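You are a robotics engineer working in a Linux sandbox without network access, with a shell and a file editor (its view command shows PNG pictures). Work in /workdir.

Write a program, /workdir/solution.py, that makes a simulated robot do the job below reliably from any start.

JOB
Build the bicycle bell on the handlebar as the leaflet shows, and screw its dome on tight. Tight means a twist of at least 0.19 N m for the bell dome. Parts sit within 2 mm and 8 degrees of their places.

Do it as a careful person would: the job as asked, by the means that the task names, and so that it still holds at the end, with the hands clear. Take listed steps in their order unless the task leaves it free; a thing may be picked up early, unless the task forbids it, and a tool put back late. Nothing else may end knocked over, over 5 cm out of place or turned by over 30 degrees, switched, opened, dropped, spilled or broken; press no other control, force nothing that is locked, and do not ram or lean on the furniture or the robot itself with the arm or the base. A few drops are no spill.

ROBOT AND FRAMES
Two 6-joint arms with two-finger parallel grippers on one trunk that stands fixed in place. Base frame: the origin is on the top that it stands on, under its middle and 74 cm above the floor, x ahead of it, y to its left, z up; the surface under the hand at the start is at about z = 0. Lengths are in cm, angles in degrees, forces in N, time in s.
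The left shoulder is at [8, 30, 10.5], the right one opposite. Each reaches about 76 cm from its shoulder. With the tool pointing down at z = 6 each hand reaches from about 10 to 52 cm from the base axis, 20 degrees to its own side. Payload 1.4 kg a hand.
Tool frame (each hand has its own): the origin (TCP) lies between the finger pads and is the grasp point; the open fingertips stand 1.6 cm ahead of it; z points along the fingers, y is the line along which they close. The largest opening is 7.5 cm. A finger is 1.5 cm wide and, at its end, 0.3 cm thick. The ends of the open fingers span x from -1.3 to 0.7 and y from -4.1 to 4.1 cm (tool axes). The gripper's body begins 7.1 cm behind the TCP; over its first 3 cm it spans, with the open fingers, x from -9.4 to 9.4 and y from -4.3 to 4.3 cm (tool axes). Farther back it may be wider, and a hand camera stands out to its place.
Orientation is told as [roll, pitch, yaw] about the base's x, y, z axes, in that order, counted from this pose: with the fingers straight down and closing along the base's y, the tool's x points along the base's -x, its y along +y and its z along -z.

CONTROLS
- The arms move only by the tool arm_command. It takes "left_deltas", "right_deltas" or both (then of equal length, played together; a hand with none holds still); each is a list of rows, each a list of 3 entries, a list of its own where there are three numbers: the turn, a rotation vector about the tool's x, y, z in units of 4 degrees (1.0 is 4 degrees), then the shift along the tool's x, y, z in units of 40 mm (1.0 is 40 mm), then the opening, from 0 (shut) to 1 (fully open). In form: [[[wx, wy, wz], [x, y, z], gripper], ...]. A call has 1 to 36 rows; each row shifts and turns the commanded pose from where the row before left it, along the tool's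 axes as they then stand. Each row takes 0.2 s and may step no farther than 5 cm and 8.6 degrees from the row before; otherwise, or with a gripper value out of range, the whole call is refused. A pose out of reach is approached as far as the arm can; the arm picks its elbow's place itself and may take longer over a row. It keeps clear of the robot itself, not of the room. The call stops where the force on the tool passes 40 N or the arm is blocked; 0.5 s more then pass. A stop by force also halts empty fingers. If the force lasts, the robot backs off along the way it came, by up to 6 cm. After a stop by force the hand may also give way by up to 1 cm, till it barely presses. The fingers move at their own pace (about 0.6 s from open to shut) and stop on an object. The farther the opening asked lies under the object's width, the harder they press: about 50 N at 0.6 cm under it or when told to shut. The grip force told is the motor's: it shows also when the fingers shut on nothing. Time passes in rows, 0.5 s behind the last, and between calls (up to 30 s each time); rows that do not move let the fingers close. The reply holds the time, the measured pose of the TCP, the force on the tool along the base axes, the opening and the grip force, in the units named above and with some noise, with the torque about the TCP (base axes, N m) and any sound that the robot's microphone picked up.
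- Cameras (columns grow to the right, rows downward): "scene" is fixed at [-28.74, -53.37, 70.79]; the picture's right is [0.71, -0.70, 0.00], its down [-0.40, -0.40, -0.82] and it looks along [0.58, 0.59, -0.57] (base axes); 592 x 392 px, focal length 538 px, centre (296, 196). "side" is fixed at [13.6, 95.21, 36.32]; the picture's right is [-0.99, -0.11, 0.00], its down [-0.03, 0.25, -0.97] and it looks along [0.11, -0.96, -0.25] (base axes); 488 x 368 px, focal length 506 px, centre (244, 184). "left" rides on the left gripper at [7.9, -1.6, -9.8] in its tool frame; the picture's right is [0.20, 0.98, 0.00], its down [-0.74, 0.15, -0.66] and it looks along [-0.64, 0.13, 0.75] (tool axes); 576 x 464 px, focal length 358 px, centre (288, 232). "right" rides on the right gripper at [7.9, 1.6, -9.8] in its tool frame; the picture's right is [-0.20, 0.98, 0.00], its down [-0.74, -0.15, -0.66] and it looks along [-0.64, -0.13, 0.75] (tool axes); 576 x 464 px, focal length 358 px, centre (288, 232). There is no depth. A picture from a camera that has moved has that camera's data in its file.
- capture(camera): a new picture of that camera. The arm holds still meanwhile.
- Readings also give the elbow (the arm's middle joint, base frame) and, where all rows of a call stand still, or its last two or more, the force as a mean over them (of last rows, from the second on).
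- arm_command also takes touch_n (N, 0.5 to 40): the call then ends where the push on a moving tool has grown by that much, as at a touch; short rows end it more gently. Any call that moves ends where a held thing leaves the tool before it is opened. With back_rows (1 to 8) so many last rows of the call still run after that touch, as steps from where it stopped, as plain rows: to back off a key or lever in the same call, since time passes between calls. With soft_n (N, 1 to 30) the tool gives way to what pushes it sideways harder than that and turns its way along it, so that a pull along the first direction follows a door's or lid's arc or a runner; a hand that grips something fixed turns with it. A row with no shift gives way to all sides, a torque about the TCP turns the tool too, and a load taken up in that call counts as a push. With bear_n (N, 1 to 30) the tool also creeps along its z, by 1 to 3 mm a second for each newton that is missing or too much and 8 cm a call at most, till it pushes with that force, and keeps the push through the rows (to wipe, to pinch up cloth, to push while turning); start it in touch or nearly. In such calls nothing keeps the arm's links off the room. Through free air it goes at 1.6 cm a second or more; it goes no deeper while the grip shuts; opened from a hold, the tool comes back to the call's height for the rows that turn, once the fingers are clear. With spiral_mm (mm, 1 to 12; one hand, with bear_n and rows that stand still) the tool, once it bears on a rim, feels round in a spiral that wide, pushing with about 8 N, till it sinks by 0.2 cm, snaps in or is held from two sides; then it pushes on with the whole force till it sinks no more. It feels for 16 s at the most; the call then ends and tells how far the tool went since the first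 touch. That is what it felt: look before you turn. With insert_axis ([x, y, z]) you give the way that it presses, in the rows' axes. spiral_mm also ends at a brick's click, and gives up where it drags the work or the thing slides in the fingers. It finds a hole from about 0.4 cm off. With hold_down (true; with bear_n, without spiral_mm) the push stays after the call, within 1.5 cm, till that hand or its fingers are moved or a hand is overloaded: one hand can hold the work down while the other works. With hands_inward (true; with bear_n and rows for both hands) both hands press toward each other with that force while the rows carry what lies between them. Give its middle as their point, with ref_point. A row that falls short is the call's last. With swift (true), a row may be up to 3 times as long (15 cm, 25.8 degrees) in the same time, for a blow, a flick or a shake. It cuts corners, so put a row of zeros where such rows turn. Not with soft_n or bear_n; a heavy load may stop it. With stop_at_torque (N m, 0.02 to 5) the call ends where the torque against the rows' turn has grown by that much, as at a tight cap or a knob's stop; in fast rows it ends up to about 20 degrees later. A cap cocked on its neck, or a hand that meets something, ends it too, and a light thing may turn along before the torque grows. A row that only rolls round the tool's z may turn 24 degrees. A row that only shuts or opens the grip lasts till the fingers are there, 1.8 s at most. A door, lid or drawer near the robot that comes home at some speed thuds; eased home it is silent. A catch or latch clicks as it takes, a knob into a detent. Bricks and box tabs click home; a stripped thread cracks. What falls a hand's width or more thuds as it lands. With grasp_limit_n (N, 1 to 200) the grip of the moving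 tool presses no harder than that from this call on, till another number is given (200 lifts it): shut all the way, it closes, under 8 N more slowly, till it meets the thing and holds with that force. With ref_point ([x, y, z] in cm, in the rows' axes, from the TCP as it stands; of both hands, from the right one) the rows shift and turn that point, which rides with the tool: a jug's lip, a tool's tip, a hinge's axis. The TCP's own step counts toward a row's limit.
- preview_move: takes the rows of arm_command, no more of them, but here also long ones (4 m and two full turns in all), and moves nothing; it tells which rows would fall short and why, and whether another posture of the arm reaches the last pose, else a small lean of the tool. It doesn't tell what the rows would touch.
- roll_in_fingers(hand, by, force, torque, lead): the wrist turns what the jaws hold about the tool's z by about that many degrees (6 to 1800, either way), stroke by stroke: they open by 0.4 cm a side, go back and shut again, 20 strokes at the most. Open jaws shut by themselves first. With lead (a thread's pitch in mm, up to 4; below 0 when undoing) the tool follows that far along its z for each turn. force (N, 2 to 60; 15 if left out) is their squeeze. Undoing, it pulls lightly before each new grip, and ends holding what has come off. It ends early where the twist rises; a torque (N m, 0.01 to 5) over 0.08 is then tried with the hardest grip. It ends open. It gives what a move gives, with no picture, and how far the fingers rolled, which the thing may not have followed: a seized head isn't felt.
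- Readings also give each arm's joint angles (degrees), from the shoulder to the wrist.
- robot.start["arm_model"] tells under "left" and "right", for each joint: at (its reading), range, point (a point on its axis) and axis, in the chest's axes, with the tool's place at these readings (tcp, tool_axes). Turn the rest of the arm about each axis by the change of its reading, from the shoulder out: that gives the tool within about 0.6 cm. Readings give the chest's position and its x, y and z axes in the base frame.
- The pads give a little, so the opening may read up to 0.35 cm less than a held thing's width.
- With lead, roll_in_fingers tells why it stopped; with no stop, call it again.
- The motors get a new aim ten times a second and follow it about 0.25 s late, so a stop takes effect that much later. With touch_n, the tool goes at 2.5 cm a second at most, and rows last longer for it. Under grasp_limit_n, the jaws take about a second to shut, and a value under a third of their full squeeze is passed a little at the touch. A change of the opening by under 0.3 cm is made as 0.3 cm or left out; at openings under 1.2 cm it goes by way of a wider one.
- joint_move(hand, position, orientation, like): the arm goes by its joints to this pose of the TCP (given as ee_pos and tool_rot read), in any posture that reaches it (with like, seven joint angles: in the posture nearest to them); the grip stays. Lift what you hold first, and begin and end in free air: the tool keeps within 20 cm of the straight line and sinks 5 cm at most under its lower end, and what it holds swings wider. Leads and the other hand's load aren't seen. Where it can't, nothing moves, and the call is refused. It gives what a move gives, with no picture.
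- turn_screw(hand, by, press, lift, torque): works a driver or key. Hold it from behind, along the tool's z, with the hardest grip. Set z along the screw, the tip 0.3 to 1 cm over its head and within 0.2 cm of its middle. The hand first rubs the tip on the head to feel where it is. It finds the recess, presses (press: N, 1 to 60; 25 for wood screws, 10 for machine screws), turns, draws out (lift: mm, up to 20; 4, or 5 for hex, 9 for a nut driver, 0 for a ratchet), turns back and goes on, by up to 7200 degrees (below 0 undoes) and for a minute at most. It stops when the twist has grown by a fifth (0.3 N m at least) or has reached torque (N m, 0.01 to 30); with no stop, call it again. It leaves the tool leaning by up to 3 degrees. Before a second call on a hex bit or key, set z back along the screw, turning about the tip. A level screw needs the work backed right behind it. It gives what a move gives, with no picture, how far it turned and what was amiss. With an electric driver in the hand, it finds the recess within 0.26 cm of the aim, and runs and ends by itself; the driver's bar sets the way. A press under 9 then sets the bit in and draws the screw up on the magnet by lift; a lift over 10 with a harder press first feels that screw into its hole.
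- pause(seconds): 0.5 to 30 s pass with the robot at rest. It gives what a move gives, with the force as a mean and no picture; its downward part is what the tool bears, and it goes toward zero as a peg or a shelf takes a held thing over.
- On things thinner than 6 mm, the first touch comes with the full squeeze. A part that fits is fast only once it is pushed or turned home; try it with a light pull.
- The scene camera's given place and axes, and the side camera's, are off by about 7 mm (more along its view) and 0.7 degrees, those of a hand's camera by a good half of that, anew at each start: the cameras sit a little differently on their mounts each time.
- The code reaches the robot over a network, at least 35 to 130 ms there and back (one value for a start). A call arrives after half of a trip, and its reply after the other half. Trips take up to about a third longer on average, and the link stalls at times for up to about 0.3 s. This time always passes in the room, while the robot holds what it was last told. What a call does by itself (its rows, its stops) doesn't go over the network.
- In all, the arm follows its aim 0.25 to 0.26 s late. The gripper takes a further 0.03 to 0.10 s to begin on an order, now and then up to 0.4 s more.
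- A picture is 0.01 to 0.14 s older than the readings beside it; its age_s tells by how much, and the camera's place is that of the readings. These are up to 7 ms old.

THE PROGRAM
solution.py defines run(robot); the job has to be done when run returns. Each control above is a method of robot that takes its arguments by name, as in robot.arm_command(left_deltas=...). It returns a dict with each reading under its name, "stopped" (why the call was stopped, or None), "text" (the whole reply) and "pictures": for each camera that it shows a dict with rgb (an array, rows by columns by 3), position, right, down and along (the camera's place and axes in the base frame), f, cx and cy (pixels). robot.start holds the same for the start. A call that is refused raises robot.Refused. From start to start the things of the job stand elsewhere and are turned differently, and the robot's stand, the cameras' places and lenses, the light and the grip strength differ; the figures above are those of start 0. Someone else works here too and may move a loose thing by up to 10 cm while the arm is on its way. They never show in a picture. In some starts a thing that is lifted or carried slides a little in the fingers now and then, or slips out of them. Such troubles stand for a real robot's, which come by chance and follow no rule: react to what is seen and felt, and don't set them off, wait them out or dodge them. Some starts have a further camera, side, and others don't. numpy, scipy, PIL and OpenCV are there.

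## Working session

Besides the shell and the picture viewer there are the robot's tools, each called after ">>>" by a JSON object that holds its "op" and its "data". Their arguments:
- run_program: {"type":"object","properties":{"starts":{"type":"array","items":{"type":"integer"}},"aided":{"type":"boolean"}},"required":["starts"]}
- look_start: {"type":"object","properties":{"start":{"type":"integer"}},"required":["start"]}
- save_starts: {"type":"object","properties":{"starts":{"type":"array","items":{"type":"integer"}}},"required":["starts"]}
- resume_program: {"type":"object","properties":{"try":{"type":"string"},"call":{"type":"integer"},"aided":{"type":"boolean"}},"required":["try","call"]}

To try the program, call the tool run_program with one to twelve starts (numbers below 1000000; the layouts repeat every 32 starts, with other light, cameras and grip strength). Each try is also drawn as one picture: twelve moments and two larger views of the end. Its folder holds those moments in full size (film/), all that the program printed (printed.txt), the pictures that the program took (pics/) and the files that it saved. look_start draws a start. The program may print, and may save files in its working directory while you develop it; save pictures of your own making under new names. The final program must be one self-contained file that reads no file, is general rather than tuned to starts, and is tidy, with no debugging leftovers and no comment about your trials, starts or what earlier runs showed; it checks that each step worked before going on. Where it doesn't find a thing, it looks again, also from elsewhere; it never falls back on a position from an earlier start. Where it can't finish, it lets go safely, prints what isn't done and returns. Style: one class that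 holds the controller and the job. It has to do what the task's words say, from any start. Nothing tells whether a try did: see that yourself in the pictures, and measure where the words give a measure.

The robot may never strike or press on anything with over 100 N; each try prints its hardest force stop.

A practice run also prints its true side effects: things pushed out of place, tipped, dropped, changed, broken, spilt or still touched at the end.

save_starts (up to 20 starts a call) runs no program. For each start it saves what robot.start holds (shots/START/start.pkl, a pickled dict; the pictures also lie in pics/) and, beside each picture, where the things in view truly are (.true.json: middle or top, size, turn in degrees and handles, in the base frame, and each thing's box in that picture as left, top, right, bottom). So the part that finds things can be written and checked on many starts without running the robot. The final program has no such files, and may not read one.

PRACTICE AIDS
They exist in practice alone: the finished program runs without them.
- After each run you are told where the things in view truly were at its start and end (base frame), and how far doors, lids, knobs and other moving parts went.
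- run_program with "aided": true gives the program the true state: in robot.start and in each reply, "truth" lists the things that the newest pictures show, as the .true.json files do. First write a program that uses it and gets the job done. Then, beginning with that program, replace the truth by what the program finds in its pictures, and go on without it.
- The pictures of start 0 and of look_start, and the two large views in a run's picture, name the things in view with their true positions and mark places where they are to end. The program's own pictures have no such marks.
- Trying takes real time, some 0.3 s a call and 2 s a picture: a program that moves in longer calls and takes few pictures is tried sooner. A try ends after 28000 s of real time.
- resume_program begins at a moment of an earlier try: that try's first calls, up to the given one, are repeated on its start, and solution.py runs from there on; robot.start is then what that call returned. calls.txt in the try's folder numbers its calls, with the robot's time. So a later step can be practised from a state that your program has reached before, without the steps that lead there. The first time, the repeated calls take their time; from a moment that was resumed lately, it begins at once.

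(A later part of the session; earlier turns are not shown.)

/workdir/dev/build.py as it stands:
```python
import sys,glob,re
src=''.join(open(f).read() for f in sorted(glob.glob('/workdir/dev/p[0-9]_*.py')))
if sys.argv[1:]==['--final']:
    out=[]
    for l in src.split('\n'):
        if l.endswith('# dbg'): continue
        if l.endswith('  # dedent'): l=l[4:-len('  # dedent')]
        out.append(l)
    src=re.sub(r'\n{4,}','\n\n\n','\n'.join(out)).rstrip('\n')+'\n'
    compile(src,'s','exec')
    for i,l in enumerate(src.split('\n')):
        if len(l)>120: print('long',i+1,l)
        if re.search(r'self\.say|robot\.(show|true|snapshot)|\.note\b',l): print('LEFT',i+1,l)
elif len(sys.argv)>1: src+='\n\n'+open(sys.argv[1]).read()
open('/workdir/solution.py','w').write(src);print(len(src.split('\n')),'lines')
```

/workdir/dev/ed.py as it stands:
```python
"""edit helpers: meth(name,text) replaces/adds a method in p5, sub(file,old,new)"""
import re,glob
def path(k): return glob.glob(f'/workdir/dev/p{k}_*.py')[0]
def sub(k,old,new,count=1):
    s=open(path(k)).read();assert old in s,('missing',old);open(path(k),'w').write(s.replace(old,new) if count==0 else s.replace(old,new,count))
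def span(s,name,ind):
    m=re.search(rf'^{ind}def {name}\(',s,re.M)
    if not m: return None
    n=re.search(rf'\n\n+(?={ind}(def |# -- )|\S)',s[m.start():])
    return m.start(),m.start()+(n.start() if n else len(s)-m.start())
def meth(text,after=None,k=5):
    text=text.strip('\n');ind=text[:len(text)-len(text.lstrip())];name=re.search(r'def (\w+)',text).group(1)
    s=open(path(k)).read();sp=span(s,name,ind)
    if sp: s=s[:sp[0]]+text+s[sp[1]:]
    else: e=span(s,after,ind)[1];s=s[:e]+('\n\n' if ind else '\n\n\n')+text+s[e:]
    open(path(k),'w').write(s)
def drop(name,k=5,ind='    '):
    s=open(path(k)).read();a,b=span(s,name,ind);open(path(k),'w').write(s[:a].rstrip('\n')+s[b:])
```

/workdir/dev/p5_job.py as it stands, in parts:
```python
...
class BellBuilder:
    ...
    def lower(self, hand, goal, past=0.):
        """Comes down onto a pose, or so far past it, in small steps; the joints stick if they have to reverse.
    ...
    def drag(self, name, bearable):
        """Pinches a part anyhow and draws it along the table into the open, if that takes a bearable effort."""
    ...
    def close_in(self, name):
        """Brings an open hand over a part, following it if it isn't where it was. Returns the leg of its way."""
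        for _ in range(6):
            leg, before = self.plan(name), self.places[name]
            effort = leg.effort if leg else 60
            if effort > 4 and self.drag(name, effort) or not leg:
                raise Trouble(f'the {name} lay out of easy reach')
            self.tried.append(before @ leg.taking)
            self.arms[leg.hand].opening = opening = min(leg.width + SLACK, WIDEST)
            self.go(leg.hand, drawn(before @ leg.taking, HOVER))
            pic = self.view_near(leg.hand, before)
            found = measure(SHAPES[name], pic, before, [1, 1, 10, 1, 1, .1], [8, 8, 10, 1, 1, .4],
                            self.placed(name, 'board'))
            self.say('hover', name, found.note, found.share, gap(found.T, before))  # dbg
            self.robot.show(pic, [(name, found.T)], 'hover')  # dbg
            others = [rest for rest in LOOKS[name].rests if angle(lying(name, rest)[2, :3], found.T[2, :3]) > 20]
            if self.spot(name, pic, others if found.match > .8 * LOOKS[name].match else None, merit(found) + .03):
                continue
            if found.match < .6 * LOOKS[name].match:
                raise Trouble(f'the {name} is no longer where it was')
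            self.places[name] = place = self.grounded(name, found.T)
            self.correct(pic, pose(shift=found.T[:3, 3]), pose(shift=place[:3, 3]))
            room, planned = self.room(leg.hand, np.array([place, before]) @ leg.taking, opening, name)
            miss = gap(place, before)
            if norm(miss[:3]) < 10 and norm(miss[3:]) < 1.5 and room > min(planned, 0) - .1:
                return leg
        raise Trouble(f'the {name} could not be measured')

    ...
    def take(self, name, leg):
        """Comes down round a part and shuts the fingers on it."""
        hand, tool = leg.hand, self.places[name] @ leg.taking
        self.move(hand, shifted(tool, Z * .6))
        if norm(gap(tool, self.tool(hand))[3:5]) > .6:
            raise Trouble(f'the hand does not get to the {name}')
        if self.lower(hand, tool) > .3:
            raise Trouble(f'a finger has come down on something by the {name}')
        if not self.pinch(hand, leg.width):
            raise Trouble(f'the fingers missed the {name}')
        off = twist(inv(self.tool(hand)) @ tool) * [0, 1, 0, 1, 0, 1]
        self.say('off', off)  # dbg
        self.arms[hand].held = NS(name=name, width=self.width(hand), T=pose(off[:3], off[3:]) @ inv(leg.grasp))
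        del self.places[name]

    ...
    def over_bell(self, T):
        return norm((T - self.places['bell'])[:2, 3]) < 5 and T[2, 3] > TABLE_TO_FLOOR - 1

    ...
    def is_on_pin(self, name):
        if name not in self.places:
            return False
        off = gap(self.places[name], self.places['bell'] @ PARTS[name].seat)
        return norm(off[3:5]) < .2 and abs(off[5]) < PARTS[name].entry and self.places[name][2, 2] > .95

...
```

```bash
cd /workdir/dev; cat p3_vision.py p4_arm.py
```

```text
# --------------------------------------------------------------------------------------------- vision

HORIZON_DIP = .1  # how far under the level a mirror shows the far edge of the table


def ramp(value, low, high):
    return np.clip((value - low) / (high - low), 0, 1)


def tinge_of(shot):
    """A camera's colour cast, from the darker half of a picture, where the grey table and fingers are."""
    pixels = shot['rgb'].reshape(-1, 3)
    light = pixels.mean(1)
    grey = pixels[light <= np.median(light)].mean(0)
    return grey / grey.mean()


def picture(shot, tinge=1):
    """A picture made ready for fitting: its tone, how much each pixel looks like each paint, and its camera."""
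    rgb = (shot['rgb'] / tinge).astype(np.float32)
    r, g, b = np.moveaxis(cv2.GaussianBlur(rgb, (0, 0), .8), 2, 0)
    light = (r + g + b) / 3 + 10
    warm = ramp((r - b) / light, .14, .3)
    red = ramp((r - np.maximum(g, b)) / light, .4, .75)
    blue = ramp((b - np.maximum(r, g)) / light, .17, .36)
    bright = ramp(np.minimum(r, b), 70, 120)
    yellow = (np.minimum(r, g) - b) / light
    brass = ramp(cv2.morphologyEx(yellow.clip(np.median(yellow)), cv2.MORPH_TOPHAT, np.ones((27, 27))), .08, .24)
    tints = [0 * r, red, blue, brass, warm * (1 - red), (1 - warm) * (1 - blue) * bright, bright]
    T = pose(shift=shot['position'])
    T[:3, :3] = Rotation.from_matrix(np.transpose([shot['right'], shot['down'], shot['along']])).as_matrix()
    return NS(tone=cv2.GaussianBlur(np.sqrt(rgb + 4), (0, 0), .6), tints=np.array(tints), T=T, f=shot['f'],
              glare=ramp(light, 190, 230), centre=np.array([shot['cx'], shot['cy']]) - .5,
              size=np.array(rgb.shape[1::-1]), screens=[])


def project(pic, points):
    seen = carry(inv(pic.T), points)
    return seen[..., :2] / np.maximum(seen[..., 2:], 1e-3) * pic.f + pic.centre


def framed(pic, pixels, border=3):
    return ((pixels > border) & (pixels < pic.size - 1 - border)).all(-1)


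def ray_through(pic, pixel):
    return unit(pic.T[:3, :3] @ np.r_[(pixel - pic.centre) / pic.f, 1])


def cast(pic, pixel, height):
    """Where the ray through a pixel comes down to this height."""
    ray = ray_through(pic, pixel)
    return pic.T[:3, 3] + ray * (height - pic.T[2, 3]) / min(ray[2], -1e-3)


def hidden(placed, eyes, points, slack):
    """Which points lie behind or inside the placed shapes, these grown by the slack; each may have its own eye."""
    out = np.zeros(len(points), bool)
    for body, T in placed:
        back = inv(T)
        ends = carry(back, eyes), carry(back, points)
        for solid in body.solids:
            a, b = np.broadcast_arrays(*(end @ solid.normals.T - solid.offsets - slack for end in ends))
            near = ~((a > 0) & (b > 0)).any(1)
            a, b = a[near], b[near]
            cross = a / np.where(a == b, 1e-9, a - b)
            out[near] |= np.where(a > 0, cross, 0).max(1) < np.where(b > 0, cross, 1).min(1)
    return out


def uncovered(pic):
    """Which pixels show something else than the camera's own hand."""
    pixels = np.mgrid[2:pic.size[1]:4, 2:pic.size[0]:4][::-1]
    far = carry(pic.T, 20 * np.c_[(pixels.reshape(2, -1).T - pic.centre) / pic.f, np.ones(pixels[0].size)])
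    free = ~hidden(pic.screens, pic.T[:3, 3], far, .15).reshape(pixels.shape[1:])
    return cv2.resize(free.astype(np.uint8), tuple(pic.size), interpolation=cv2.INTER_NEAREST)


def edges(body, T, pic, screens=(), stride=1):
    """The edge points of a shape that the picture should show, with their pixels and outward directions."""
    eye = carry(inv(T), pic.T[:3, 3])
    rays, faces = unit(eye - body.points), np.array([body.face_a, body.face_b])
    facing = (faces * rays).sum(2)
    front, skyward = facing > 0, 2 * facing * (faces @ T[2, :3]) > rays @ T[2, :3] - HORIZON_DIP
    outline = (front[0] != front[1]) & ~body.hole
    horizon = (skyward[0] != skyward[1]) & body.mirror & front.all(0)
    k = np.flatnonzero((outline | horizon | body.crease & front.any(0)) & (body.trust > 0))[::stride]
    k = k[~hidden([(body, np.eye(4))], eye, body.points[k], -.012)]
    points = carry(T, body.points[k])
    pixels = project(pic, points)
    run = project(pic, carry(T, body.points[k] + body.runs[k])) - pixels
    normals = unit(run[:, ::-1] * [1, -1])
    outward = project(pic, carry(T, body.points[k] + .01 * (body.face_a[k] + body.face_b[k]))) - pixels
    normals *= np.where((normals * outward).sum(1, keepdims=True) < 0, -1, 1)
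    weight = np.minimum(norm(run, axis=1), 6) * body.trust[k] * np.where(outline | horizon | body.hole, 1, .4)[k]
    paint = np.where(horizon, PAINTS.index('ivory'), body.paint * outline)[k]
    shown = framed(pic, pixels) & ~hidden([*pic.screens, *screens], pic.T[:3, 3], points, .06)
    return NS(points=points[shown], pixels=pixels[shown], normals=normals[shown], weight=weight[shown],
              paint=paint[shown], share=weight[shown].sum() / max(weight.sum(), 1e-9))


def tint_at(pic, paint, pixels, glare=0.):
    """How much these pixels look like a paint; glare, which may hide any paint, counts for this much."""
    column, row = np.moveaxis(np.clip(np.rint(pixels).astype(int), 0, pic.size - 1), -1, 0)
    return np.maximum(pic.tints[paint, row, column], glare * pic.glare[row, column])


def tone_at(pic, pixels):
    return cv2.remap(pic.tone, pixels.astype(np.float32), None, cv2.INTER_LINEAR, borderMode=cv2.BORDER_REPLICATE)


def probe(pic, edge, reach):
    """How far outward of each edge point the likeliest edge of the picture lies, and how clear it is."""
    steps = np.arange(-reach - .5, reach + .51, .25)
    line = edge.pixels[:, None] + steps[:, None] * edge.normals[:, None]
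    aside = edge.normals[:, None, ::-1] * [.7, -.7]
    profile = (tone_at(pic, line - aside) + tone_at(pic, line) + tone_at(pic, line + aside)) / 3
    slope, steps, line = norm(profile[:, 4:] - profile[:, :-4], axis=2), steps[2:-2], line[:, 2:-2]
    peak = np.pad((slope[:, 1:-1] >= slope[:, 2:]) & (slope[:, 1:-1] > slope[:, :-2]), ((0, 0), (1, 1)))
    across, paint = 2 * edge.normals[:, None], edge.paint[:, None]
    parting = tint_at(pic, paint, line - across, .4) - tint_at(pic, paint, line + across)
    fitting = np.where(paint > 0, .25 + ramp(parting, 0, .5), 1)
    merit = peak * np.minimum(slope, 2) * fitting * np.exp(-.5 * (steps / (.7 * reach)) ** 2)
    i, j = np.arange(len(merit)), merit.argmax(1).clip(2, len(steps) - 3)
    before, top, after = slope[i, j - 2], slope[i, j], slope[i, j + 2]
    between = np.clip(.25 * (before - after) / np.minimum(before - 2 * top + after, -1e-6), -.25, .25)
    return steps[j] + between, np.minimum(top, 1) ** 2 * np.minimum(fitting[i, j], 1) * (merit.max(1) > .05)


def fit(body, T, pic, spread, reaches=(4, 3, 2, 1.5), screens=(), expected=None, axes=np.eye(3)):
    """The pose near T whose edges lie on the picture's.

    spread tells how far it may be turned and shifted from the expected pose, along the given axes.
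    """
    expected, axes = T if expected is None else expected, np.kron(np.eye(2), axes)
    stiffness = axes / np.square(spread) @ axes.T
    for reach in reaches:
        edge = edges(body, T, pic, screens)
        if len(edge.points) < 12:
            return NS(T=T, match=0., share=0., sureness=0 * stiffness)
        miss, clear = probe(pic, edge, reach)
        weight = edge.weight * clear / (1 + (miss / (.1 * reach ** 2 + .3)) ** 2) / max(reach, 2)
        seen = carry(inv(pic.T), edge.points)
        by_shift = (np.c_[edge.normals, -(edge.normals * seen[:, :2]).sum(1) / seen[:, 2]]
                    * pic.f / seen[:, 2:]) @ pic.T[:3, :3].T
        J = np.c_[np.radians(np.cross(edge.points - T[:3, 3], by_shift)), by_shift]
        sureness = J.T @ (J * weight[:, None])
        step = np.linalg.solve(sureness + stiffness, J.T @ (weight * miss) + stiffness @ gap(expected, T))
        T = nudged(T, step)
    found = np.average(clear * np.exp(-(miss - J @ step) ** 2), weights=edge.weight)
    painted = (edge.paint > 0) * edge.weight
    inside = (tint_at(pic, edge.paint, edge.pixels - 2 * edge.normals, .7) @ painted + 1) / (painted.sum() + 1)
    return NS(T=T, match=found * np.sqrt(inside), share=edge.share, sureness=sureness)


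def merit(found):
    return found.match * np.sqrt(found.share)


def slide(body, T, pic, span, screens=(), width=2.5):
    """Slides a shape across the picture, up to span pixels, to where its edges fall best; level, if seen from above."""
    edge = edges(body, T, pic, screens, stride=2 + len(body.points) // 1500)
    if len(edge.points) < 8:
        return 0., T
    count = int(np.ceil(span / width))
    shifts = np.mgrid[-count:count + 1, -count:count + 1].reshape(2, -1).T * width
    inner, outer = (edge.pixels + shifts[:, None] + side * width * edge.normals for side in (-1, 1))
    contrast = np.minimum(norm(tone_at(pic, inner) - tone_at(pic, outer), axis=2) / 3, 1)
    parting = tint_at(pic, edge.paint, inner) - tint_at(pic, edge.paint, outer)
    scores = np.average(contrast + parting, axis=1, weights=edge.weight) * np.sqrt(edge.share)
    middle = edge.points.mean(0)
    sight, ray = middle - pic.T[:3, 3], ray_through(pic, project(pic, middle) + shifts[scores.argmax()])
    normal = Z if ray[2] < -.35 else sight
    return scores.max(), shifted(T, ray * (sight @ normal) / (ray @ normal) - sight)


WIDE, NARROW = (9, 7, 6, 5, 4, 3, 2, 1.5), (4, 3, 2, 1.5, 1.5)


def blobs(pic, name):
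    """The patches that may belong to a thing, largest first."""
    look = LOOKS[name]
    mask = (pic.tints[PAINTS.index(look.paint)] > .5) * uncovered(pic)
    _, _, stats, middles = cv2.connectedComponentsWithStats(mask)
    found = []
    for count, pixel in zip(stats[1:, 4], middles[1:]):
        spot = cast(pic, pixel, 1.2)
        scale = pic.f / norm(spot - pic.T[:3, 3])
        if look.area[0] < count / scale ** 2 < look.area[1] and scale > 7 and norm(spot) < 70:
            found.append(NS(pixel=pixel, spot=spot, scale=scale, area=count / scale ** 2))
    return sorted(found, key=lambda blob: -blob.area)


def search(name, pic, blob, rest, floor, spread, screens=()):
    """Tries a thing at a patch in every yaw, lying in this way on a floor of this height."""
    body, look = SHAPES[name], LOOKS[name]
    poses = pose(np.outer(range(0, 360 if rest[0] % 180 else look.yaws, 12), Z)) @ lying(name, rest, floor)
    spot, large = cast(pic, blob.pixel, carry(poses[0], look.anchor)[2]), look.span > 2
    tries = sorted((slide(body, shifted(T, spot - carry(T, look.anchor)), pic, look.span * blob.scale, screens,
                          6 if large else 2) for T in poses), key=lambda tried: -tried[0])
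    reaches = (18, 13) + WIDE if large else WIDE[3:]
    return max((fit(body, T, pic, spread, reaches, screens) for _, T in tries[:3]), key=lambda found: found.match)


def locate(body, expected, pic, spread, screens=()):
    """The pose of a large thing that may show far from where it is expected."""
    starts = [(expected, WIDE), (expected, (24, 18, 13) + WIDE), (slide(body, expected, pic, 60, screens, 5)[1], WIDE)]
    return max((fit(body, T, pic, spread, reaches, screens, expected) for T, reaches in starts),
               key=lambda found: found.match)


def measure(body, pic, expected, tight, loose, screens=(), axes=np.eye(3)):
    """The pose of a thing near the expected one: within the tight spread, unless the loose one fits clearly better."""
    starts = [(expected, NARROW), (expected, WIDE), (slide(body, expected, pic, 15, screens)[1], WIDE[2:])]
    near, free = (max((fit(body, T, pic, spread, reaches, screens, expected, axes) for T, reaches in starts),
                      key=lambda found: found.match) for spread in (tight, loose))
    near.note = free.note = np.r_[near.match, free.match, gap(free.T, near.T)]  # dbg
    return free if free.match > 1.05 * near.match + .05 else near


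def camera_on_tool(pic):
    """Corrects the told place of a hand's camera by where its own fingers show in a picture."""
    view = NS(**vars(pic))
    view.T, view.screens = DOWN @ inv(pic.tool) @ pic.T, []
    starts = [slide(pic.fingers, shifted(DOWN, Z * depth), view, 24)[1] for depth in (-.4, 0, .4)]
    best = max((fit(pic.fingers, T, view, [.3, .3, .3, .5, .5, .5], WIDE) for T in starts), key=lambda f: f.match)
    return inv(best.T) @ view.T


def find_leaflet(pics, bell):
    """The leaflet's pose behind the handlebar, from where its printed face and its bright foot stand out."""
    lean = np.array([np.sin(np.radians(LEAFLET_LEAN)), 0, np.cos(np.radians(LEAFLET_LEAN))])
    foot, rises = np.outer(np.linspace(-19, 19, 8), Y), np.outer(np.linspace(3, 27, 5), lean)
    face = np.r_[rises - 18 * Y, rises - 6 * Y, rises + 6 * Y, rises + 18 * Y]
    beside = np.r_[rises - 24 * Y, rises + 24 * Y]
    grid = np.mgrid[-30:31:2, 5:36, -20:51:2].reshape(3, -1).T
    poses = bell @ pose(np.outer(grid[:, 0], Z), np.c_[grid[:, 1:], np.full(len(grid), -TABLE_TO_FLOOR)])
    scores = np.zeros(len(poses))
    for pic in pics:
        bright, brush = pic.tints[PAINTS.index('bright')], np.ones((5, 5))
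        lines = cv2.morphologyEx(pic.tone.mean(2), cv2.MORPH_BLACKHAT, brush) * cv2.dilate(bright, brush)
        printed, free = ramp(cv2.blur(lines, (31, 31)), .03, .12), uncovered(pic)
        for image, points, weight in ((bright, foot + 1.3 * lean, 2), (bright, foot - 1.5 * X, -2),
                                      (printed, face, 1), (printed, beside, -1)):
            pixels = project(pic, carry(poses, points))
            column, row = np.moveaxis(np.clip(pixels, 0, pic.size - 1).astype(int), -1, 0)
            votes = (image - .4 * (weight > 0)) * free
            scores += weight * (votes[row, column] * framed(pic, pixels)).sum(1)
    return poses[scores.argmax()]


# ----------------------------------------------------------------------------------------------- arms

HANDS = ('left', 'right')
JOINTS = [0, 1, 3, 4, 5, 6]  # the readings list a third joint that this arm doesn't have
DOWN = pose([0, 180, 0])  # the tool pointing down, closing along y
TIP = 1.6  # from the TCP to the fingertips
WIDEST = 7.5
RISE = .8  # how far a hand goes straight up from a grasp before it draws back along its fingers


def read_tool(reading, hand):
    turn = Rotation.from_euler('xyz', reading[hand + '_tool_rot'], degrees=True).as_rotvec(degrees=True)
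    return pose(turn, reading[hand + '_ee_pos']) @ DOWN


def partner(hand):
    return HANDS[hand == 'left']


def arm_model(start, hand):
    told = start['arm_model'][hand]
    chest = pose(shift=start['chest position'])
    chest[:3, :3] = np.transpose(start['chest axes'])
    home = pose(Rotation.from_matrix(np.transpose(told['tool_axes'])).as_rotvec(degrees=True), told['tcp'])
    points, lens = carry(chest, np.array(told['point'])[JOINTS]), picture(start['pictures'][hand])
    return NS(at=np.array(told['at'])[JOINTS], limits=np.array(told['range'])[JOINTS], home=chest @ home,
              points=points, axes=unit(np.array(told['axis'])[JOINTS] @ chest[:3, :3].T), foot=points[0] * [1, 1, 0],
              offsets=np.zeros(6), drift=np.eye(4), lens=lens, tinge=tinge_of(start['pictures'][hand]),
              mount=inv(read_tool(start, hand)) @ lens.T, opening=WIDEST, held=None, parked=False)


def forward(arm, q):
    """The tool's pose at these joint angles, how a degree of each joint nudges it, and the joints' places."""
    T, axes, points = np.eye(4), [], []
    for i, (axis, point) in enumerate(zip(arm.axes, arm.points)):
        T = T @ pose(shift=point) @ pose(np.multiply.outer(q[..., i] - arm.at[i], axis)) @ pose(shift=-point)
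        axes.append(T[..., :3, :3] @ axis)
        points.append(carry(T, point))
    T, axes = T @ arm.home, np.stack(axes, -1)
    levers = T[..., :3, 3:] - np.stack(points, -1)
    return T, np.concatenate([axes, np.radians(np.cross(axes, levers, axis=-2))], -2), points


def fold_room(arm, T, shoulder, elbow):
    """How far the hand and its camera, taken as two balls, keep from the arm's own base and upper arm."""
    spine = [(shoulder - Z * drop, 0) for drop in (2, 5, 8)]
    spine += [(shoulder + share * (elbow - shoulder), 1.8) for share in (.15, .3, .45, .6, .75)]
    balls = (carry(T, [-3.4, 0, -5.9]), 12.4), (carry(T, arm.mount[:3, 3] - 2 * Z), 8.6)
    return np.min([norm(middle - point, axis=-1) - radius + slimmer
                   for (middle, radius), (point, slimmer) in product(balls, spine)], 0)


def inverse(arm, T):
    """Joint angles for these tool poses, elbow up, and how many degrees the arm has to spare there."""
    q = np.tile(arm.at, T.shape[:-2] + (1,))
    bearing = heading(carry(T, [-4.4, 0, -12]) - arm.foot)
    q[..., 0] = bearing * arm.axes[0, 2]
    q[..., 5] = wrap(heading(T[..., :3, 1]) - 90 - bearing) * np.sign(arm.axes[5, 2])
    scale = np.array([.3, .3, .3, 1, 1, 1])
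    for _ in range(12):
        reached, J, points = forward(arm, q)
        miss, J = gap(T, reached) * scale, J * scale[:, None]
        Jt = np.swapaxes(J, -1, -2)
        step = np.linalg.solve(Jt @ J + 1e-4 * np.eye(6), Jt @ miss[..., None])[..., 0]
        q = q + step / np.maximum(np.abs(step).max(-1, keepdims=True) / 30, 1)
    q[..., 5] = wrap(q[..., 5])
    read = q - arm.offsets
    spare = np.minimum(read - arm.limits[:, 0], arm.limits[:, 1] - read).min(-1)
    spare = np.minimum(spare, 4 * fold_room(arm, T, *points[1:3]))
    return q, np.where(norm(miss, axis=-1) < .02, spare, -90)


def between(a, b, step, turn=7.):
    """Poses on the straight way from a to b, without a."""
    way = gap(b, a)
    count = int(np.ceil(max(norm(way[3:]) / step, norm(way[:3]) / turn, 1e-6)))
    return nudged(a, np.outer(np.arange(1, count + 1) / count, way))


def through(poses, step):
    """The same for a way through several poses."""
    return np.concatenate([between(a, b, step) for a, b in zip(poses, poses[1:])])


def backed(tool, distance):
    return tool @ pose(shift=-Z * distance)


def drawn(tool, distance):
    """The tool on its way back from a grasp."""
    return shifted(backed(tool, max(distance - RISE, 0)), Z * min(distance, RISE))


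def hull_points(opening):
    """Points on the skin of the hand with its camera, in the tool frame."""
    fingers = []
    for z in np.r_[TIP:-2:-.3, -2:-7.2:-.85]:
        far, thick = (np.interp(z, FINGER[:, 0], column) for column in FINGER[:, 1:].T)
        pad = opening / 2 + .047 * (TIP - z)
        for share in np.linspace(0, 1, 3 + int(-far / .4) if z > -2 else 4):
            x, back = far + share * (.57 - far), pad + thick * share + min(thick, .45) * (1 - share)
            fingers += [(x, side * y, z) for side in (1, -1) for y in (pad, back)]
    body = [*product((-9.4, -6, -2.5, 1), (-4.6, 0, 4.6), (-7.1, -10)), *product((6.5, 9.4), (-3, 3), (-8.8, -12)),
            *[(x, y, z) for z in (-14, -19, -24) for x, y in arc(5, count=8, at=(-4.4, 0))]]
    return np.array(fingers + body)


def clearance(points, placed, enough=3., margin=0.):
    """How far each stack of points keeps from the placed shapes, beyond its margins; more than enough isn't told."""
    least = np.full(points.shape[:-1], float(enough))
    for body, T in placed:
        local = carry(inv(T), points)
        for solid in body.solids:
            near = ((local > solid.corners.min(0) - enough) & (local < solid.corners.max(0) + enough)).all(-1)
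            least[near] = np.minimum(least[near], (local[near] @ solid.normals.T - solid.offsets).max(-1))
    return (least - margin).min(-1)


def hand_room(tools, opening, placed, enough=3.):
    """How far a hand in these poses keeps from the placed shapes, beyond a margin that grows from the fingertips."""
    points, flat = hull_points(opening), tools.reshape(-1, 4, 4)
    margins = np.interp(TIP - points[:, 2], (0, 1, 3, 8), (0, .2, .25, .7))
    room = [clearance(carry(some, points), placed, enough, margins) for some in np.array_split(flat, len(flat) // 300 + 1)]
    return np.concatenate(room).reshape(tools.shape[:-2])


def whole_hand(tool, opening):
    """A hand with its wrist and camera, as placed shapes."""
    wrist = shape(prism(oblong(10.4, 5.6), -13, -6.5, 'plain', step=9), disc(6.5, -30, -13, 'plain', (-4.4, 0), step=9))
    return [(finger_shape(opening), tool), (wrist, tool)]


# ---------------------------------------------------------------------------------------------- parts

def grasps(name, *kinds):
    """The ways to hold a part: the tool's poses in its frame, the widths, and whether it can be seated so.

    Each kind tells the width, the point that is pinched, how far the fingertips pass it, and the yaws and tilts.
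    """
    found = []
    for kind, (width, point, depth, yaws, tilts) in enumerate(kinds):
        tools = np.array([pose(Z * yaw, point) @ pose(Y * tilt) @ DOWN @ pose(shift=[-.06, 0, depth - TIP])
                          for yaw, tilt in product(yaws, tilts)])
        free = clearance(carry(tools, hull_points(width + .3)), [(SHAPES[name], np.eye(4))]) > 0
        found += [(T, width, kind) for T in tools[free]]
    tools, widths, kind = map(np.array, zip(*found))
    return NS(tools=tools, widths=widths, seats=kind == 0)


def takeovers(name, giving, width):
    """The grasps by which a second hand can take a part that is held so, their widths, and how awkward they are."""
    part = PARTS[name]
    steep = angle(part.grasps.tools[:, :3, 2], -Z) < 17
    tools = pose(np.outer(part.alike, Z))[:, None] @ backed(part.grasps.tools[steep], -.15)
    tools, widths = tools.reshape(-1, 4, 4), np.tile(part.grasps.widths[steep], len(part.alike))
    giver, room = whole_hand(giving, width + RELEASE), np.zeros(len(tools))
    for taken in set(widths):
        room[widths == taken] = np.min([hand_room(backed(tools[widths == taken], back), taken + SLACK, giver, 1.2)
                                        for back in (-.3, 2)], 0)
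    return tools, widths, np.exp(np.minimum((.15 - room) / .25, 20))


SLACK, NEAR, RELEASE = 1., .75, .45  # how much wider than a part the fingers open: to take it, on the bell, to leave it
STEEP, ROUND = range(-16, 17, 4), range(-180, 180, 10)
ANY_YAW, BOTH_WAYS = range(0, 360, 15), (0, 180)
TURNING = ('lever', 'striker')  # these spin on their pins, and have to point a certain way

# The parts in the leaflet's order: the seat on the bell, the height at which the part meets its pin,
# how well its edges have to match there, the yaws that make no difference, and the grasps.
PARTS = {
    'lever': NS(
        seat=pose(Z * (PIN_LINE + 180), [*LEVER_PIN, 0]), entry=PIN_TOP, match=.3, alike=(0,), grasps=grasps(
            'lever', (.89, (0, 0, .62), .24, ANY_YAW, STEEP[::2]), (1.68, (2.57, -.18, .7), .3, (-4, 176), ROUND),
            *[(.59, (2.57, y - .18, .85), .15, (86, 266), ROUND) for y in (-.5, .5)])),
    'gear': NS(
        seat=pose(shift=[*GEAR_PIN, 0]), entry=PIN_TOP, match=.45, alike=ANY_YAW, grasps=grasps(
            'gear', (1.86, (0, 0, .65), .35, (0,), STEEP), (1.86, (0, 0, .62), .2, (0,), ROUND),
            (.78, (0, 0, .2), .15, (0,), ROUND))),
    'bridge': NS(
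        seat=pose(Z * PIN_LINE, [*(LEVER_PIN + GEAR_PIN) / 2, .8]), entry=PIN_TOP, match=.42, alike=BOTH_WAYS,
        grasps=grasps('bridge', (3.52, (0, 0, .3), .2, (90,), STEEP), (3.52, (0, 0, .21), .15, (90,), ROUND),
                      (.92, (0, 0, .3), .2, (0,), STEEP), (.92, (1.1, 0, .21), .15, BOTH_WAYS, ROUND))),
    'striker': NS(
        seat=pose(Z * 90, [0, 0, .4]), entry=POST_TOP, match=.42, alike=BOTH_WAYS, grasps=grasps(
            'striker', (4.29, (0, 0, 1.29), .55, (90,), STEEP), (4.29, (0, 0, 1.25), .25, (90,), ROUND),
            (1.16, (0, 0, 1.06), .3, (0,), ROUND), (1.25, (1.52, 0, 1.2), .3, (-25, 0, 25, 155, 180, 205), ROUND),
            (.78, (0, 0, .15), .25, range(0, 180, 45), ROUND))),
    'dome': NS(
        seat=pose(shift=[0, 0, .8]), entry=1.25, match=.2, alike=ANY_YAW, grasps=grasps(
            'dome', (2 * DOME_RADIUS, (0, 0, .9), .5, (0,), (0,)), (2 * DOME_RADIUS, (0, 0, .5), .3, (0,), ROUND))),
}
```

```bash
cd /workdir/dev; cat > ed44.py <<'EOF'
from ed import *
sub(5,"""            effort = leg.effort if leg else 60
            if effort > 4 and self.drag(name, effort) or not leg:""","""            effort = leg.effort * (not self.over_bell(before)) if leg else 60
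            if effort > 4 and self.drag(name, effort) or not leg:""")
sub(5,"""        if self.lower(hand, tool) > .3:
""","""        if self.lower(hand, tool) > (.55 if self.over_bell(tool) and not self.is_on_pin(name) else .3):
""")
EOF
python ed44.py; python build.py; rm -f ../runs/03[456]_*/state*.pkl; du -sh ../runs
```

```text
1913 lines
21G	../runs
```

>>> {"op": "run_program", "data": {"starts": [289,290,291,292,293,294,297,298,300,301,305,309], "aided": true}}

```text
start 289: the program ran to its end; ended at 587 s after 360 calls; force stops 0; side effects: none; picture: runs/040_start289/film.png
truly, at the start (base frame, cm): thumb lever middle [12.5, 21.0, 0.7], turned 4.0 degrees; gear middle [35.7, 23.8, 2.0], turned -108.0 degrees; bridge middle [27.8, 18.5, 2.2], turned -108.0 degrees; striker middle [32.0, 32.9, 0.7], turned -36.0 degrees; bell dome middle [23.1, -29.6, 1.3], turned -157.0 degrees; bell parts board middle [31.6, 20.9, 1.1], turned -108.0 degrees; bell leaflet middle [54.9, 12.2, 13.3], turned -86.0 degrees
truly, at the end (base frame, cm): thumb lever middle [23.1, -1.8, 7.9], turned -89.0 degrees; gear middle [25.5, 0.4, 7.6], turned 163.0 degrees; bridge middle [24.5, -0.5, 8.3], turned -136.0 degrees; striker middle [25.5, -1.0, 8.4], turned -89.0 degrees; bell dome middle [25.5, -1.0, 9.1], turned 71.0 degrees; bell parts board middle [31.6, 20.9, 1.1], turned -108.0 degrees; bell leaflet middle [54.9, 12.2, 13.3], turned -86.0 degrees
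  99.3 #40 TROUBLE the lever is no longer where it was

start 290: the program ran to its end; ended at 590 s after 395 calls; force stops 0; side effects: none; picture: runs/040_start290/film.png
truly, at the start (base frame, cm): thumb lever middle [22.0, -9.1, 0.7], turned 78.0 degrees; gear middle [22.7, 20.9, 2.0], turned -67.0 degrees; bridge middle [20.3, 11.8, 2.2], turned -67.0 degrees; striker middle [36.1, -8.9, 0.7], turned -90.0 degrees; bell dome middle [33.1, -30.1, 1.3], turned 161.0 degrees; bell leaflet middle [56.9, 21.8, 13.3], turned -78.0 degrees; bell parts board middle [21.5, 16.1, 1.1], turned -67.0 degrees
truly, at the end (base frame, cm): thumb lever middle [28.1, -6.8, 7.9], turned -87.0 degrees; gear middle [30.5, -4.6, 7.6], turned -74.0 degrees; bridge middle [29.5, -5.5, 8.3], turned 42.0 degrees; striker middle [30.5, -6.0, 8.4], turned 90.0 degrees; bell dome middle [30.5, -6.0, 9.1], turned 58.0 degrees; bell parts board middle [21.5, 16.1, 1.1], turned -67.0 degrees; bell leaflet middle [56.9, 21.8, 13.3], turned -78.0 degrees

start 291: the program ran to its end; ended at 1787 s after 971 calls; force stops 0; side effects: none; picture: runs/040_start291/film.png
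truly, at the start (base frame, cm): thumb lever middle [18.2, -17.4, 0.7], turned 84.0 degrees; gear middle [36.0, 10.5, 2.0], turned -96.0 degrees; bridge middle [29.4, 3.7, 2.2], turned -96.0 degrees; striker middle [20.2, 17.5, 0.7], turned 23.0 degrees; bell dome middle [37.1, -30.0, 1.3], turned -34.0 degrees; bell leaflet middle [55.6, 8.4, 13.3], turned -78.0 degrees; bell parts board middle [32.6, 6.8, 1.1], turned -96.0 degrees; blue plug middle [20.2, 65.0, 0.8], turned 0.0 degrees
truly, at the end (base frame, cm): thumb lever middle [28.1, -16.8, 7.9], turned -87.0 degrees; gear middle [30.5, -14.6, 7.6], turned -85.0 degrees; bridge middle [29.6, -15.5, 8.3], turned -137.0 degrees; striker middle [30.5, -16.0, 8.4], turned -89.0 degrees; bell dome middle [30.5, -16.0, 9.1], turned 164.0 degrees; bell parts board middle [32.5, 6.7, 1.1], turned -96.0 degrees; blue plug middle [20.2, 65.0, 0.8], turned 0.0 degrees; white plug middle [11.2, 65.1, 0.6], turned 0.0 degrees; bell leaflet middle [55.6, 8.4, 13.3], turned -78.0 degrees
 159.2 #90 TROUBLE the fingers missed the gear
 364.5 #185 TROUBLE the gear is no longer where it was
 552.0 #253 TROUBLE the gear is no longer where it was
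 760.0 #335 TROUBLE the gear lay out of easy reach
 882.2 #408 TROUBLE the other hand missed the gear
1020.1 #490 TROUBLE the other hand missed the gear
1161.7 #570 TROUBLE the other hand missed the gear

start 292: the program ran to its end; ended at 882 s after 621 calls; force stops 0; side effects: none; picture: runs/040_start292/film.png
truly, at the start (base frame, cm): thumb lever middle [24.2, -5.1, 0.7], turned -171.0 degrees; gear middle [26.5, 19.7, 2.0], turned -118.0 degrees; bridge middle [17.9, 15.7, 2.2], turned -118.0 degrees; striker middle [37.5, 27.3, 0.7], turned 148.0 degrees; bell dome middle [38.5, -32.0, 1.3], turned -78.0 degrees; bell leaflet middle [57.3, 19.1, 13.3], turned -102.0 degrees; bell parts board middle [22.0, 17.5, 1.1], turned -118.0 degrees
truly, at the end (base frame, cm): thumb lever middle [28.1, -6.8, 7.9], turned -90.0 degrees; gear middle [30.5, -4.7, 7.6], turned -136.0 degrees; bridge middle [29.6, -5.5, 8.3], turned -137.0 degrees; striker middle [30.5, -6.0, 8.4], turned 88.0 degrees; bell dome middle [30.5, -6.0, 9.1], turned 172.0 degrees; bell parts board middle [22.0, 17.5, 1.1], turned -118.0 degrees; bell leaflet middle [57.3, 19.1, 13.3], turned -102.0 degrees; blue plug middle [20.2, 75.0, 0.8], turned 0.0 degrees; white plug middle [11.2, 75.1, 0.6], turned 0.0 degrees
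 439.1 #341 TROUBLE the thread of the dome has not taken

start 293: the program ran to its end; ended at 637 s after 404 calls; force stops 0; side effects: none; picture: runs/040_start293/film.png
truly, at the start (base frame, cm): thumb lever middle [25.9, 23.1, 0.7], turned -99.0 degrees; gear middle [21.7, 14.0, 2.0], turned -88.0 degrees; bridge middle [16.2, 6.3, 2.2], turned -88.0 degrees; striker middle [15.7, -5.7, 0.7], turned 120.0 degrees; bell dome middle [21.0, -33.0, 1.3], turned 94.0 degrees; bell leaflet middle [53.1, 2.4, 13.3], turned -95.0 degrees; bell parts board middle [18.9, 9.9, 1.1], turned -88.0 degrees
truly, at the end (base frame, cm): thumb lever middle [23.1, -11.8, 7.9], turned -88.0 degrees; gear middle [25.5, -9.6, 7.6], turned 154.0 degrees; bridge middle [24.6, -10.5, 8.3], turned -137.0 degrees; striker middle [25.5, -10.9, 8.4], turned 90.0 degrees; bell dome middle [25.5, -11.0, 9.1], turned 143.0 degrees; bell parts board middle [18.9, 9.9, 1.1], turned -88.0 degrees; blue plug middle [15.2, 70.0, 0.8], turned 0.0 degrees; bell leaflet middle [53.1, 2.4, 13.3], turned -95.0 degrees; white plug middle [6.2, 70.1, 0.6], turned 0.0 degrees
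 398.4 #276 TROUBLE the right hand is caught on something
 411.6 #283 TROUBLE the dome has slipped out of the fingers

start 294: the program ran to its end; ended at 1188 s after 676 calls; force stops 0; side effects: none; picture: runs/040_start294/film.png
truly, at the start (base frame, cm): thumb lever middle [18.5, 6.8, 0.7], turned 120.0 degrees; gear middle [35.7, 15.1, 2.0], turned -96.0 degrees; bridge middle [29.1, 8.2, 2.2], turned -96.0 degrees; striker middle [23.7, -9.0, 0.7], turned 121.0 degrees; bell dome middle [49.5, -27.6, 1.3], turned -26.0 degrees; bell parts board middle [32.3, 11.4, 1.1], turned -96.0 degrees; bell leaflet middle [53.7, 10.8, 13.3], turned -81.0 degrees; blue plug middle [20.2, 65.0, 0.8], turned 0.0 degrees
truly, at the end (base frame, cm): thumb lever middle [28.1, -16.8, 7.9], turned -87.0 degrees; gear middle [30.5, -14.7, 7.6], turned 45.0 degrees; bridge middle [29.5, -15.5, 8.3], turned -137.0 degrees; striker middle [30.5, -16.0, 8.4], turned -90.0 degrees; bell dome middle [30.5, -16.0, 9.1], turned 12.0 degrees; bell parts board middle [32.3, 11.4, 1.1], turned -96.0 degrees; blue plug middle [20.2, 65.0, 0.8], turned 0.0 degrees; bell leaflet middle [53.7, 10.8, 13.3], turned -81.0 degrees
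 205.4 #139 TROUBLE the right hand has run into something
 243.4 #147 TROUBLE the gear is no longer where it was
   [374 arm_command] STOP stopped in row 5 (right hand): the held thing left the tool; the commanded pose is now the measured one []
 540.3 #374 TROUBLE the striker has slipped out of the fingers

start 297: the program ran to its end; ended at 1945 s after 725 calls; force stops 0; side effects: none; picture: runs/040_start297/film.png
truly, at the start (base frame, cm): thumb lever middle [37.1, -1.9, 0.7], turned -112.0 degrees; gear middle [20.8, 17.8, 2.0], turned -99.0 degrees; bridge middle [13.9, 11.3, 2.2], turned -99.0 degrees; striker middle [14.4, 24.2, 0.8], turned -88.0 degrees; bell dome middle [19.1, -0.8, 1.3], turned 41.0 degrees; bell leaflet middle [56.4, 11.0, 13.3], turned -74.0 degrees; bell parts board middle [17.3, 14.3, 1.1], turned -99.0 degrees
truly, at the end (base frame, cm): thumb lever middle [28.1, -11.7, 7.9], turned -89.0 degrees; gear middle [30.5, -9.6, 7.6], turned 83.0 degrees; bridge middle [29.5, -10.5, 8.3], turned -137.0 degrees; striker middle [10.8, 24.9, 0.7], turned -101.0 degrees; bell dome middle [19.1, -0.8, 1.3], turned 41.0 degrees; bell parts board middle [17.3, 14.3, 1.1], turned -99.0 degrees; bell leaflet middle [56.4, 11.0, 13.3], turned -74.0 degrees
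 530.6 #334 TROUBLE the striker lay out of easy reach
 589.0 #352 TROUBLE the striker is no longer where it was
 733.6 #396 TROUBLE the striker lay out of easy reach
 800.6 #411 TROUBLE the striker lay out of easy reach
 873.7 #428 TROUBLE the striker lay out of easy reach
 940.4 #443 TROUBLE the striker lay out of easy reach
 977.2 #452 TROUBLE the striker lay out of easy reach
1052.4 #473 TROUBLE the striker lay out of easy reach
1238.2 #518 TROUBLE the striker is no longer where it was
1276.7 #532 TROUBLE the striker lay out of easy reach
1334.0 #547 TROUBLE the striker lay out of easy reach
1391.5 #564 TROUBLE the striker lay out of easy reach
1514.0 #599 TROUBLE the striker lay out of easy reach
1557.8 #612 TROUBLE the striker lay out of easy reach
1630.5 #633 TROUBLE the striker lay out of easy reach
1678.2 #648 TROUBLE the striker lay out of easy reach
1757.3 #667 TROUBLE the striker is no longer where it was
1867.5 #703 TROUBLE the striker lay out of easy reach
Stopped: the parts do not stay in their places. Still to do: fit the striker, fit the dome.

start 298: the program ran to its end; ended at 541 s after 359 calls; force stops 0; side effects: none; picture: runs/040_start298/film.png
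truly, at the start (base frame, cm): thumb lever middle [10.0, 16.2, 0.7], turned -137.0 degrees; gear middle [25.3, 21.1, 2.0], turned -79.0 degrees; bridge middle [21.1, 12.6, 2.2], turned -79.0 degrees; striker middle [29.9, 27.8, 0.7], turned -166.0 degrees; bell dome middle [35.4, -16.0, 1.3], turned -92.0 degrees; bell leaflet middle [47.4, 24.2, 13.3], turned -89.0 degrees; bell parts board middle [23.2, 16.6, 1.1], turned -79.0 degrees
truly, at the end (base frame, cm): thumb lever middle [18.1, -6.8, 7.9], turned -89.0 degrees; gear middle [20.5, -4.6, 7.6], turned 160.0 degrees; bridge middle [19.6, -5.5, 8.3], turned 42.0 degrees; striker middle [20.5, -6.0, 8.4], turned -91.0 degrees; bell dome middle [20.5, -6.0, 9.1], turned -36.0 degrees; bell parts board middle [23.2, 16.6, 1.1], turned -79.0 degrees; bell leaflet middle [47.4, 24.2, 13.3], turned -89.0 degrees; blue plug middle [10.2, 75.0, 0.8], turned 0.0 degrees

start 300: the program ran to its end; ended at 588 s after 424 calls; force stops 0; side effects: none; picture: runs/040_start300/film.png
truly, at the start (base frame, cm): thumb lever middle [41.6, 0.5, 0.7], turned 22.0 degrees; gear middle [21.8, 18.1, 2.0], turned -109.0 degrees; bridge middle [13.9, 12.9, 2.2], turned -109.0 degrees; striker middle [41.0, 25.2, 0.7], turned -160.0 degrees; bell dome middle [20.1, -22.1, 1.3], turned 126.0 degrees; bell leaflet middle [62.1, 14.8, 13.3], turned -88.0 degrees; bell parts board middle [17.7, 15.3, 1.1], turned -109.0 degrees
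truly, at the end (base frame, cm): thumb lever middle [28.1, -6.8, 7.9], turned -89.0 degrees; gear middle [30.5, -4.6, 7.6], turned -91.0 degrees; bridge middle [29.6, -5.5, 8.3], turned -136.0 degrees; striker middle [30.5, -6.0, 8.4], turned -90.0 degrees; bell dome middle [30.5, -6.0, 9.1], turned -86.0 degrees; bell parts board middle [17.7, 15.3, 1.1], turned -109.0 degrees; bell leaflet middle [62.1, 14.8, 13.3], turned -88.0 degrees

start 301: the program did not end by itself; ended at 532 s after 380 calls; force stops 0; side effects: none; picture: runs/040_start301/film.png
truly, at the start (base frame, cm): thumb lever middle [42.3, 39.3, 0.7], turned -11.0 degrees; gear middle [54.1, 25.3, 2.0], turned -160.0 degrees; bridge middle [45.0, 28.1, 2.2], turned -160.0 degrees; striker middle [46.4, 9.9, 0.7], turned 94.0 degrees; bell dome middle [7.2, 6.7, 1.3], turned -21.0 degrees; bell parts board middle [49.3, 26.7, 1.1], turned -160.0 degrees; bell leaflet middle [69.2, 7.3, 13.3], turned -139.0 degrees
truly, at the end (base frame, cm): thumb lever middle [29.2, 10.7, 7.9], turned -132.0 degrees; gear middle [32.4, 10.5, 7.6], turned -29.0 degrees; bridge middle [31.1, 10.6, 8.3], turned 178.0 degrees; striker middle [31.4, 9.6, 8.4], turned -135.0 degrees; bell dome middle [7.2, 6.7, 1.3], turned -21.0 degrees; bell parts board middle [49.2, 26.8, 1.1], turned -160.0 degrees; bell leaflet middle [69.2, 7.3, 13.3], turned -139.0 degrees
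 172.9 #101 TROUBLE the gear is no longer where it was
 276.3 #175 TROUBLE the fingers missed the gear
 399.1 #279 TROUBLE the striker is no longer where it was

start 305: the program ran to its end; ended at 594 s after 384 calls; force stops 0; side effects: none; picture: runs/040_start305/film.png
truly, at the start (base frame, cm): thumb lever middle [18.1, -1.0, 0.7], turned 127.0 degrees; gear middle [32.6, 21.1, 2.0], turned -96.0 degrees; bridge middle [25.9, 14.3, 2.2], turned -96.0 degrees; striker middle [24.6, -15.6, 0.7], turned 50.0 degrees; bell dome middle [43.6, -27.0, 1.3], turned -28.0 degrees; bell parts board middle [29.1, 17.4, 1.1], turned -96.0 degrees; bell leaflet middle [59.4, 2.9, 13.3], turned -83.0 degrees
truly, at the end (base frame, cm): thumb lever middle [28.1, -11.8, 7.9], turned -91.0 degrees; gear middle [30.5, -9.6, 7.6], turned -126.0 degrees; bridge middle [29.6, -10.5, 8.3], turned -139.0 degrees; striker middle [30.5, -11.0, 8.4], turned 91.0 degrees; bell dome middle [30.5, -11.0, 9.1], turned 30.0 degrees; bell parts board middle [29.1, 17.4, 1.1], turned -96.0 degrees

start 309: the program ran to its end; ended at 1607 s after 845 calls; force stops 0; side effects: none; picture: runs/040_start309/film.png
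truly, at the start (base frame, cm): thumb lever middle [20.2, 11.8, 0.7], turned 32.0 degrees; gear middle [31.7, 27.5, 2.0], turned -90.0 degrees; bridge middle [25.9, 20.0, 2.2], turned -90.0 degrees; striker middle [18.0, 24.2, 0.7], turned 128.0 degrees; bell dome middle [27.1, -7.4, 1.3], turned 93.0 degrees; bell parts board middle [28.7, 23.5, 1.1], turned -90.0 degrees; bell leaflet middle [49.9, 12.6, 13.3], turned -86.0 degrees
truly, at the end (base frame, cm): thumb lever middle [28.1, -1.8, 7.9], turned -89.0 degrees; gear middle [30.5, 0.3, 7.6], turned 74.0 degrees; bridge middle [29.6, -0.5, 8.3], turned -136.0 degrees; striker middle [30.5, -1.0, 8.4], turned -90.0 degrees; bell dome middle [30.5, -1.0, 9.1], turned -64.0 degrees; bell parts board middle [28.7, 23.5, 1.1], turned -90.0 degrees; bell leaflet middle [49.9, 12.6, 13.3], turned -86.0 degrees
 789.6 #557 TROUBLE the dome does not get tight
 801.6 #566 TROUBLE the base of the bell is not to be seen
 821.8 #574 TROUBLE the base of the bell is not to be seen
 843.3 #582 TROUBLE the base of the bell is not to be seen
 851.8 #589 TROUBLE the base of the bell is not to be seen
 866.4 #600 TROUBLE the base of the bell is not to be seen
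 898.3 #612 TROUBLE the base of the bell is not to be seen
1105.5 #690 TROUBLE the striker is not on its pin
1408.6 #771 TROUBLE the base of the bell is not to be seen
Stopped: the bridge is nowhere to be seen. Still to do: check the lever, check the gear, fit the bridge, fit the striker, fit the dome.
```

```bash
cd /workdir/dev; tail -5 ../runs/040_start301/printed.txt; tail -8 ../runs/040_start301/log.txt | cut -c1-220; ls ../runs/040_start301; free -g; tail -3 ../runs/040_start301/calls.txt | cut -c1-200
```

```text
 172.9 #101 TROUBLE the gear is no longer where it was
 276.3 #175 TROUBLE the fingers missed the gear
 399.1 #279 TROUBLE the striker is no longer where it was
 528.9 #378 inspect striker 0.73 0.94 [-1.08 -1.83  0.15 -0.    0.01  0.08]
 528.9 #378 == check bridge
 528.9 #379 anchor bell 0.55 0.8 [ 0.05  0.06 -0.02 -0.02  0.01 -0.13]
 528.9 #379 inspect bridge 0.8 0.55 [-0.28  0.51  0.13  0.   -0.   -0.  ]
 528.9 #379 == check lever
 528.9 #380 anchor bell 0.56 0.81 [ 0.01  0.03 -0.01  0.    0.    0.  ]
 528.9 #380 inspect lever 0.78 0.66 [-2.24 -4.84  1.77 -0.04  0.01  0.3 ]
 528.9 #380 == advance dome
calls.txt
film
film.png
log.txt
pics
printed.txt
solution.py
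state104.pkl
state150.pkl
state177.pkl
state182.pkl
state208.pkl
state221.pkl
state222.pkl
state223.pkl
state263.pkl
state275.pkl
state276.pkl
state277.pkl
state281.pkl
state286.pkl
state287.pkl
state317.pkl
state357.pkl
state37.pkl
state377.pkl
state378.pkl
state379.pkl
state380.pkl
state66.pkl
state81.pkl
state99.pkl
               total        used        free      shared  buff/cache   available
Mem:               3           0           2           0           1           3
Swap:              0           0           0
378 529.0 s capture
379 531.6 s capture
380 532.1 s capture
```

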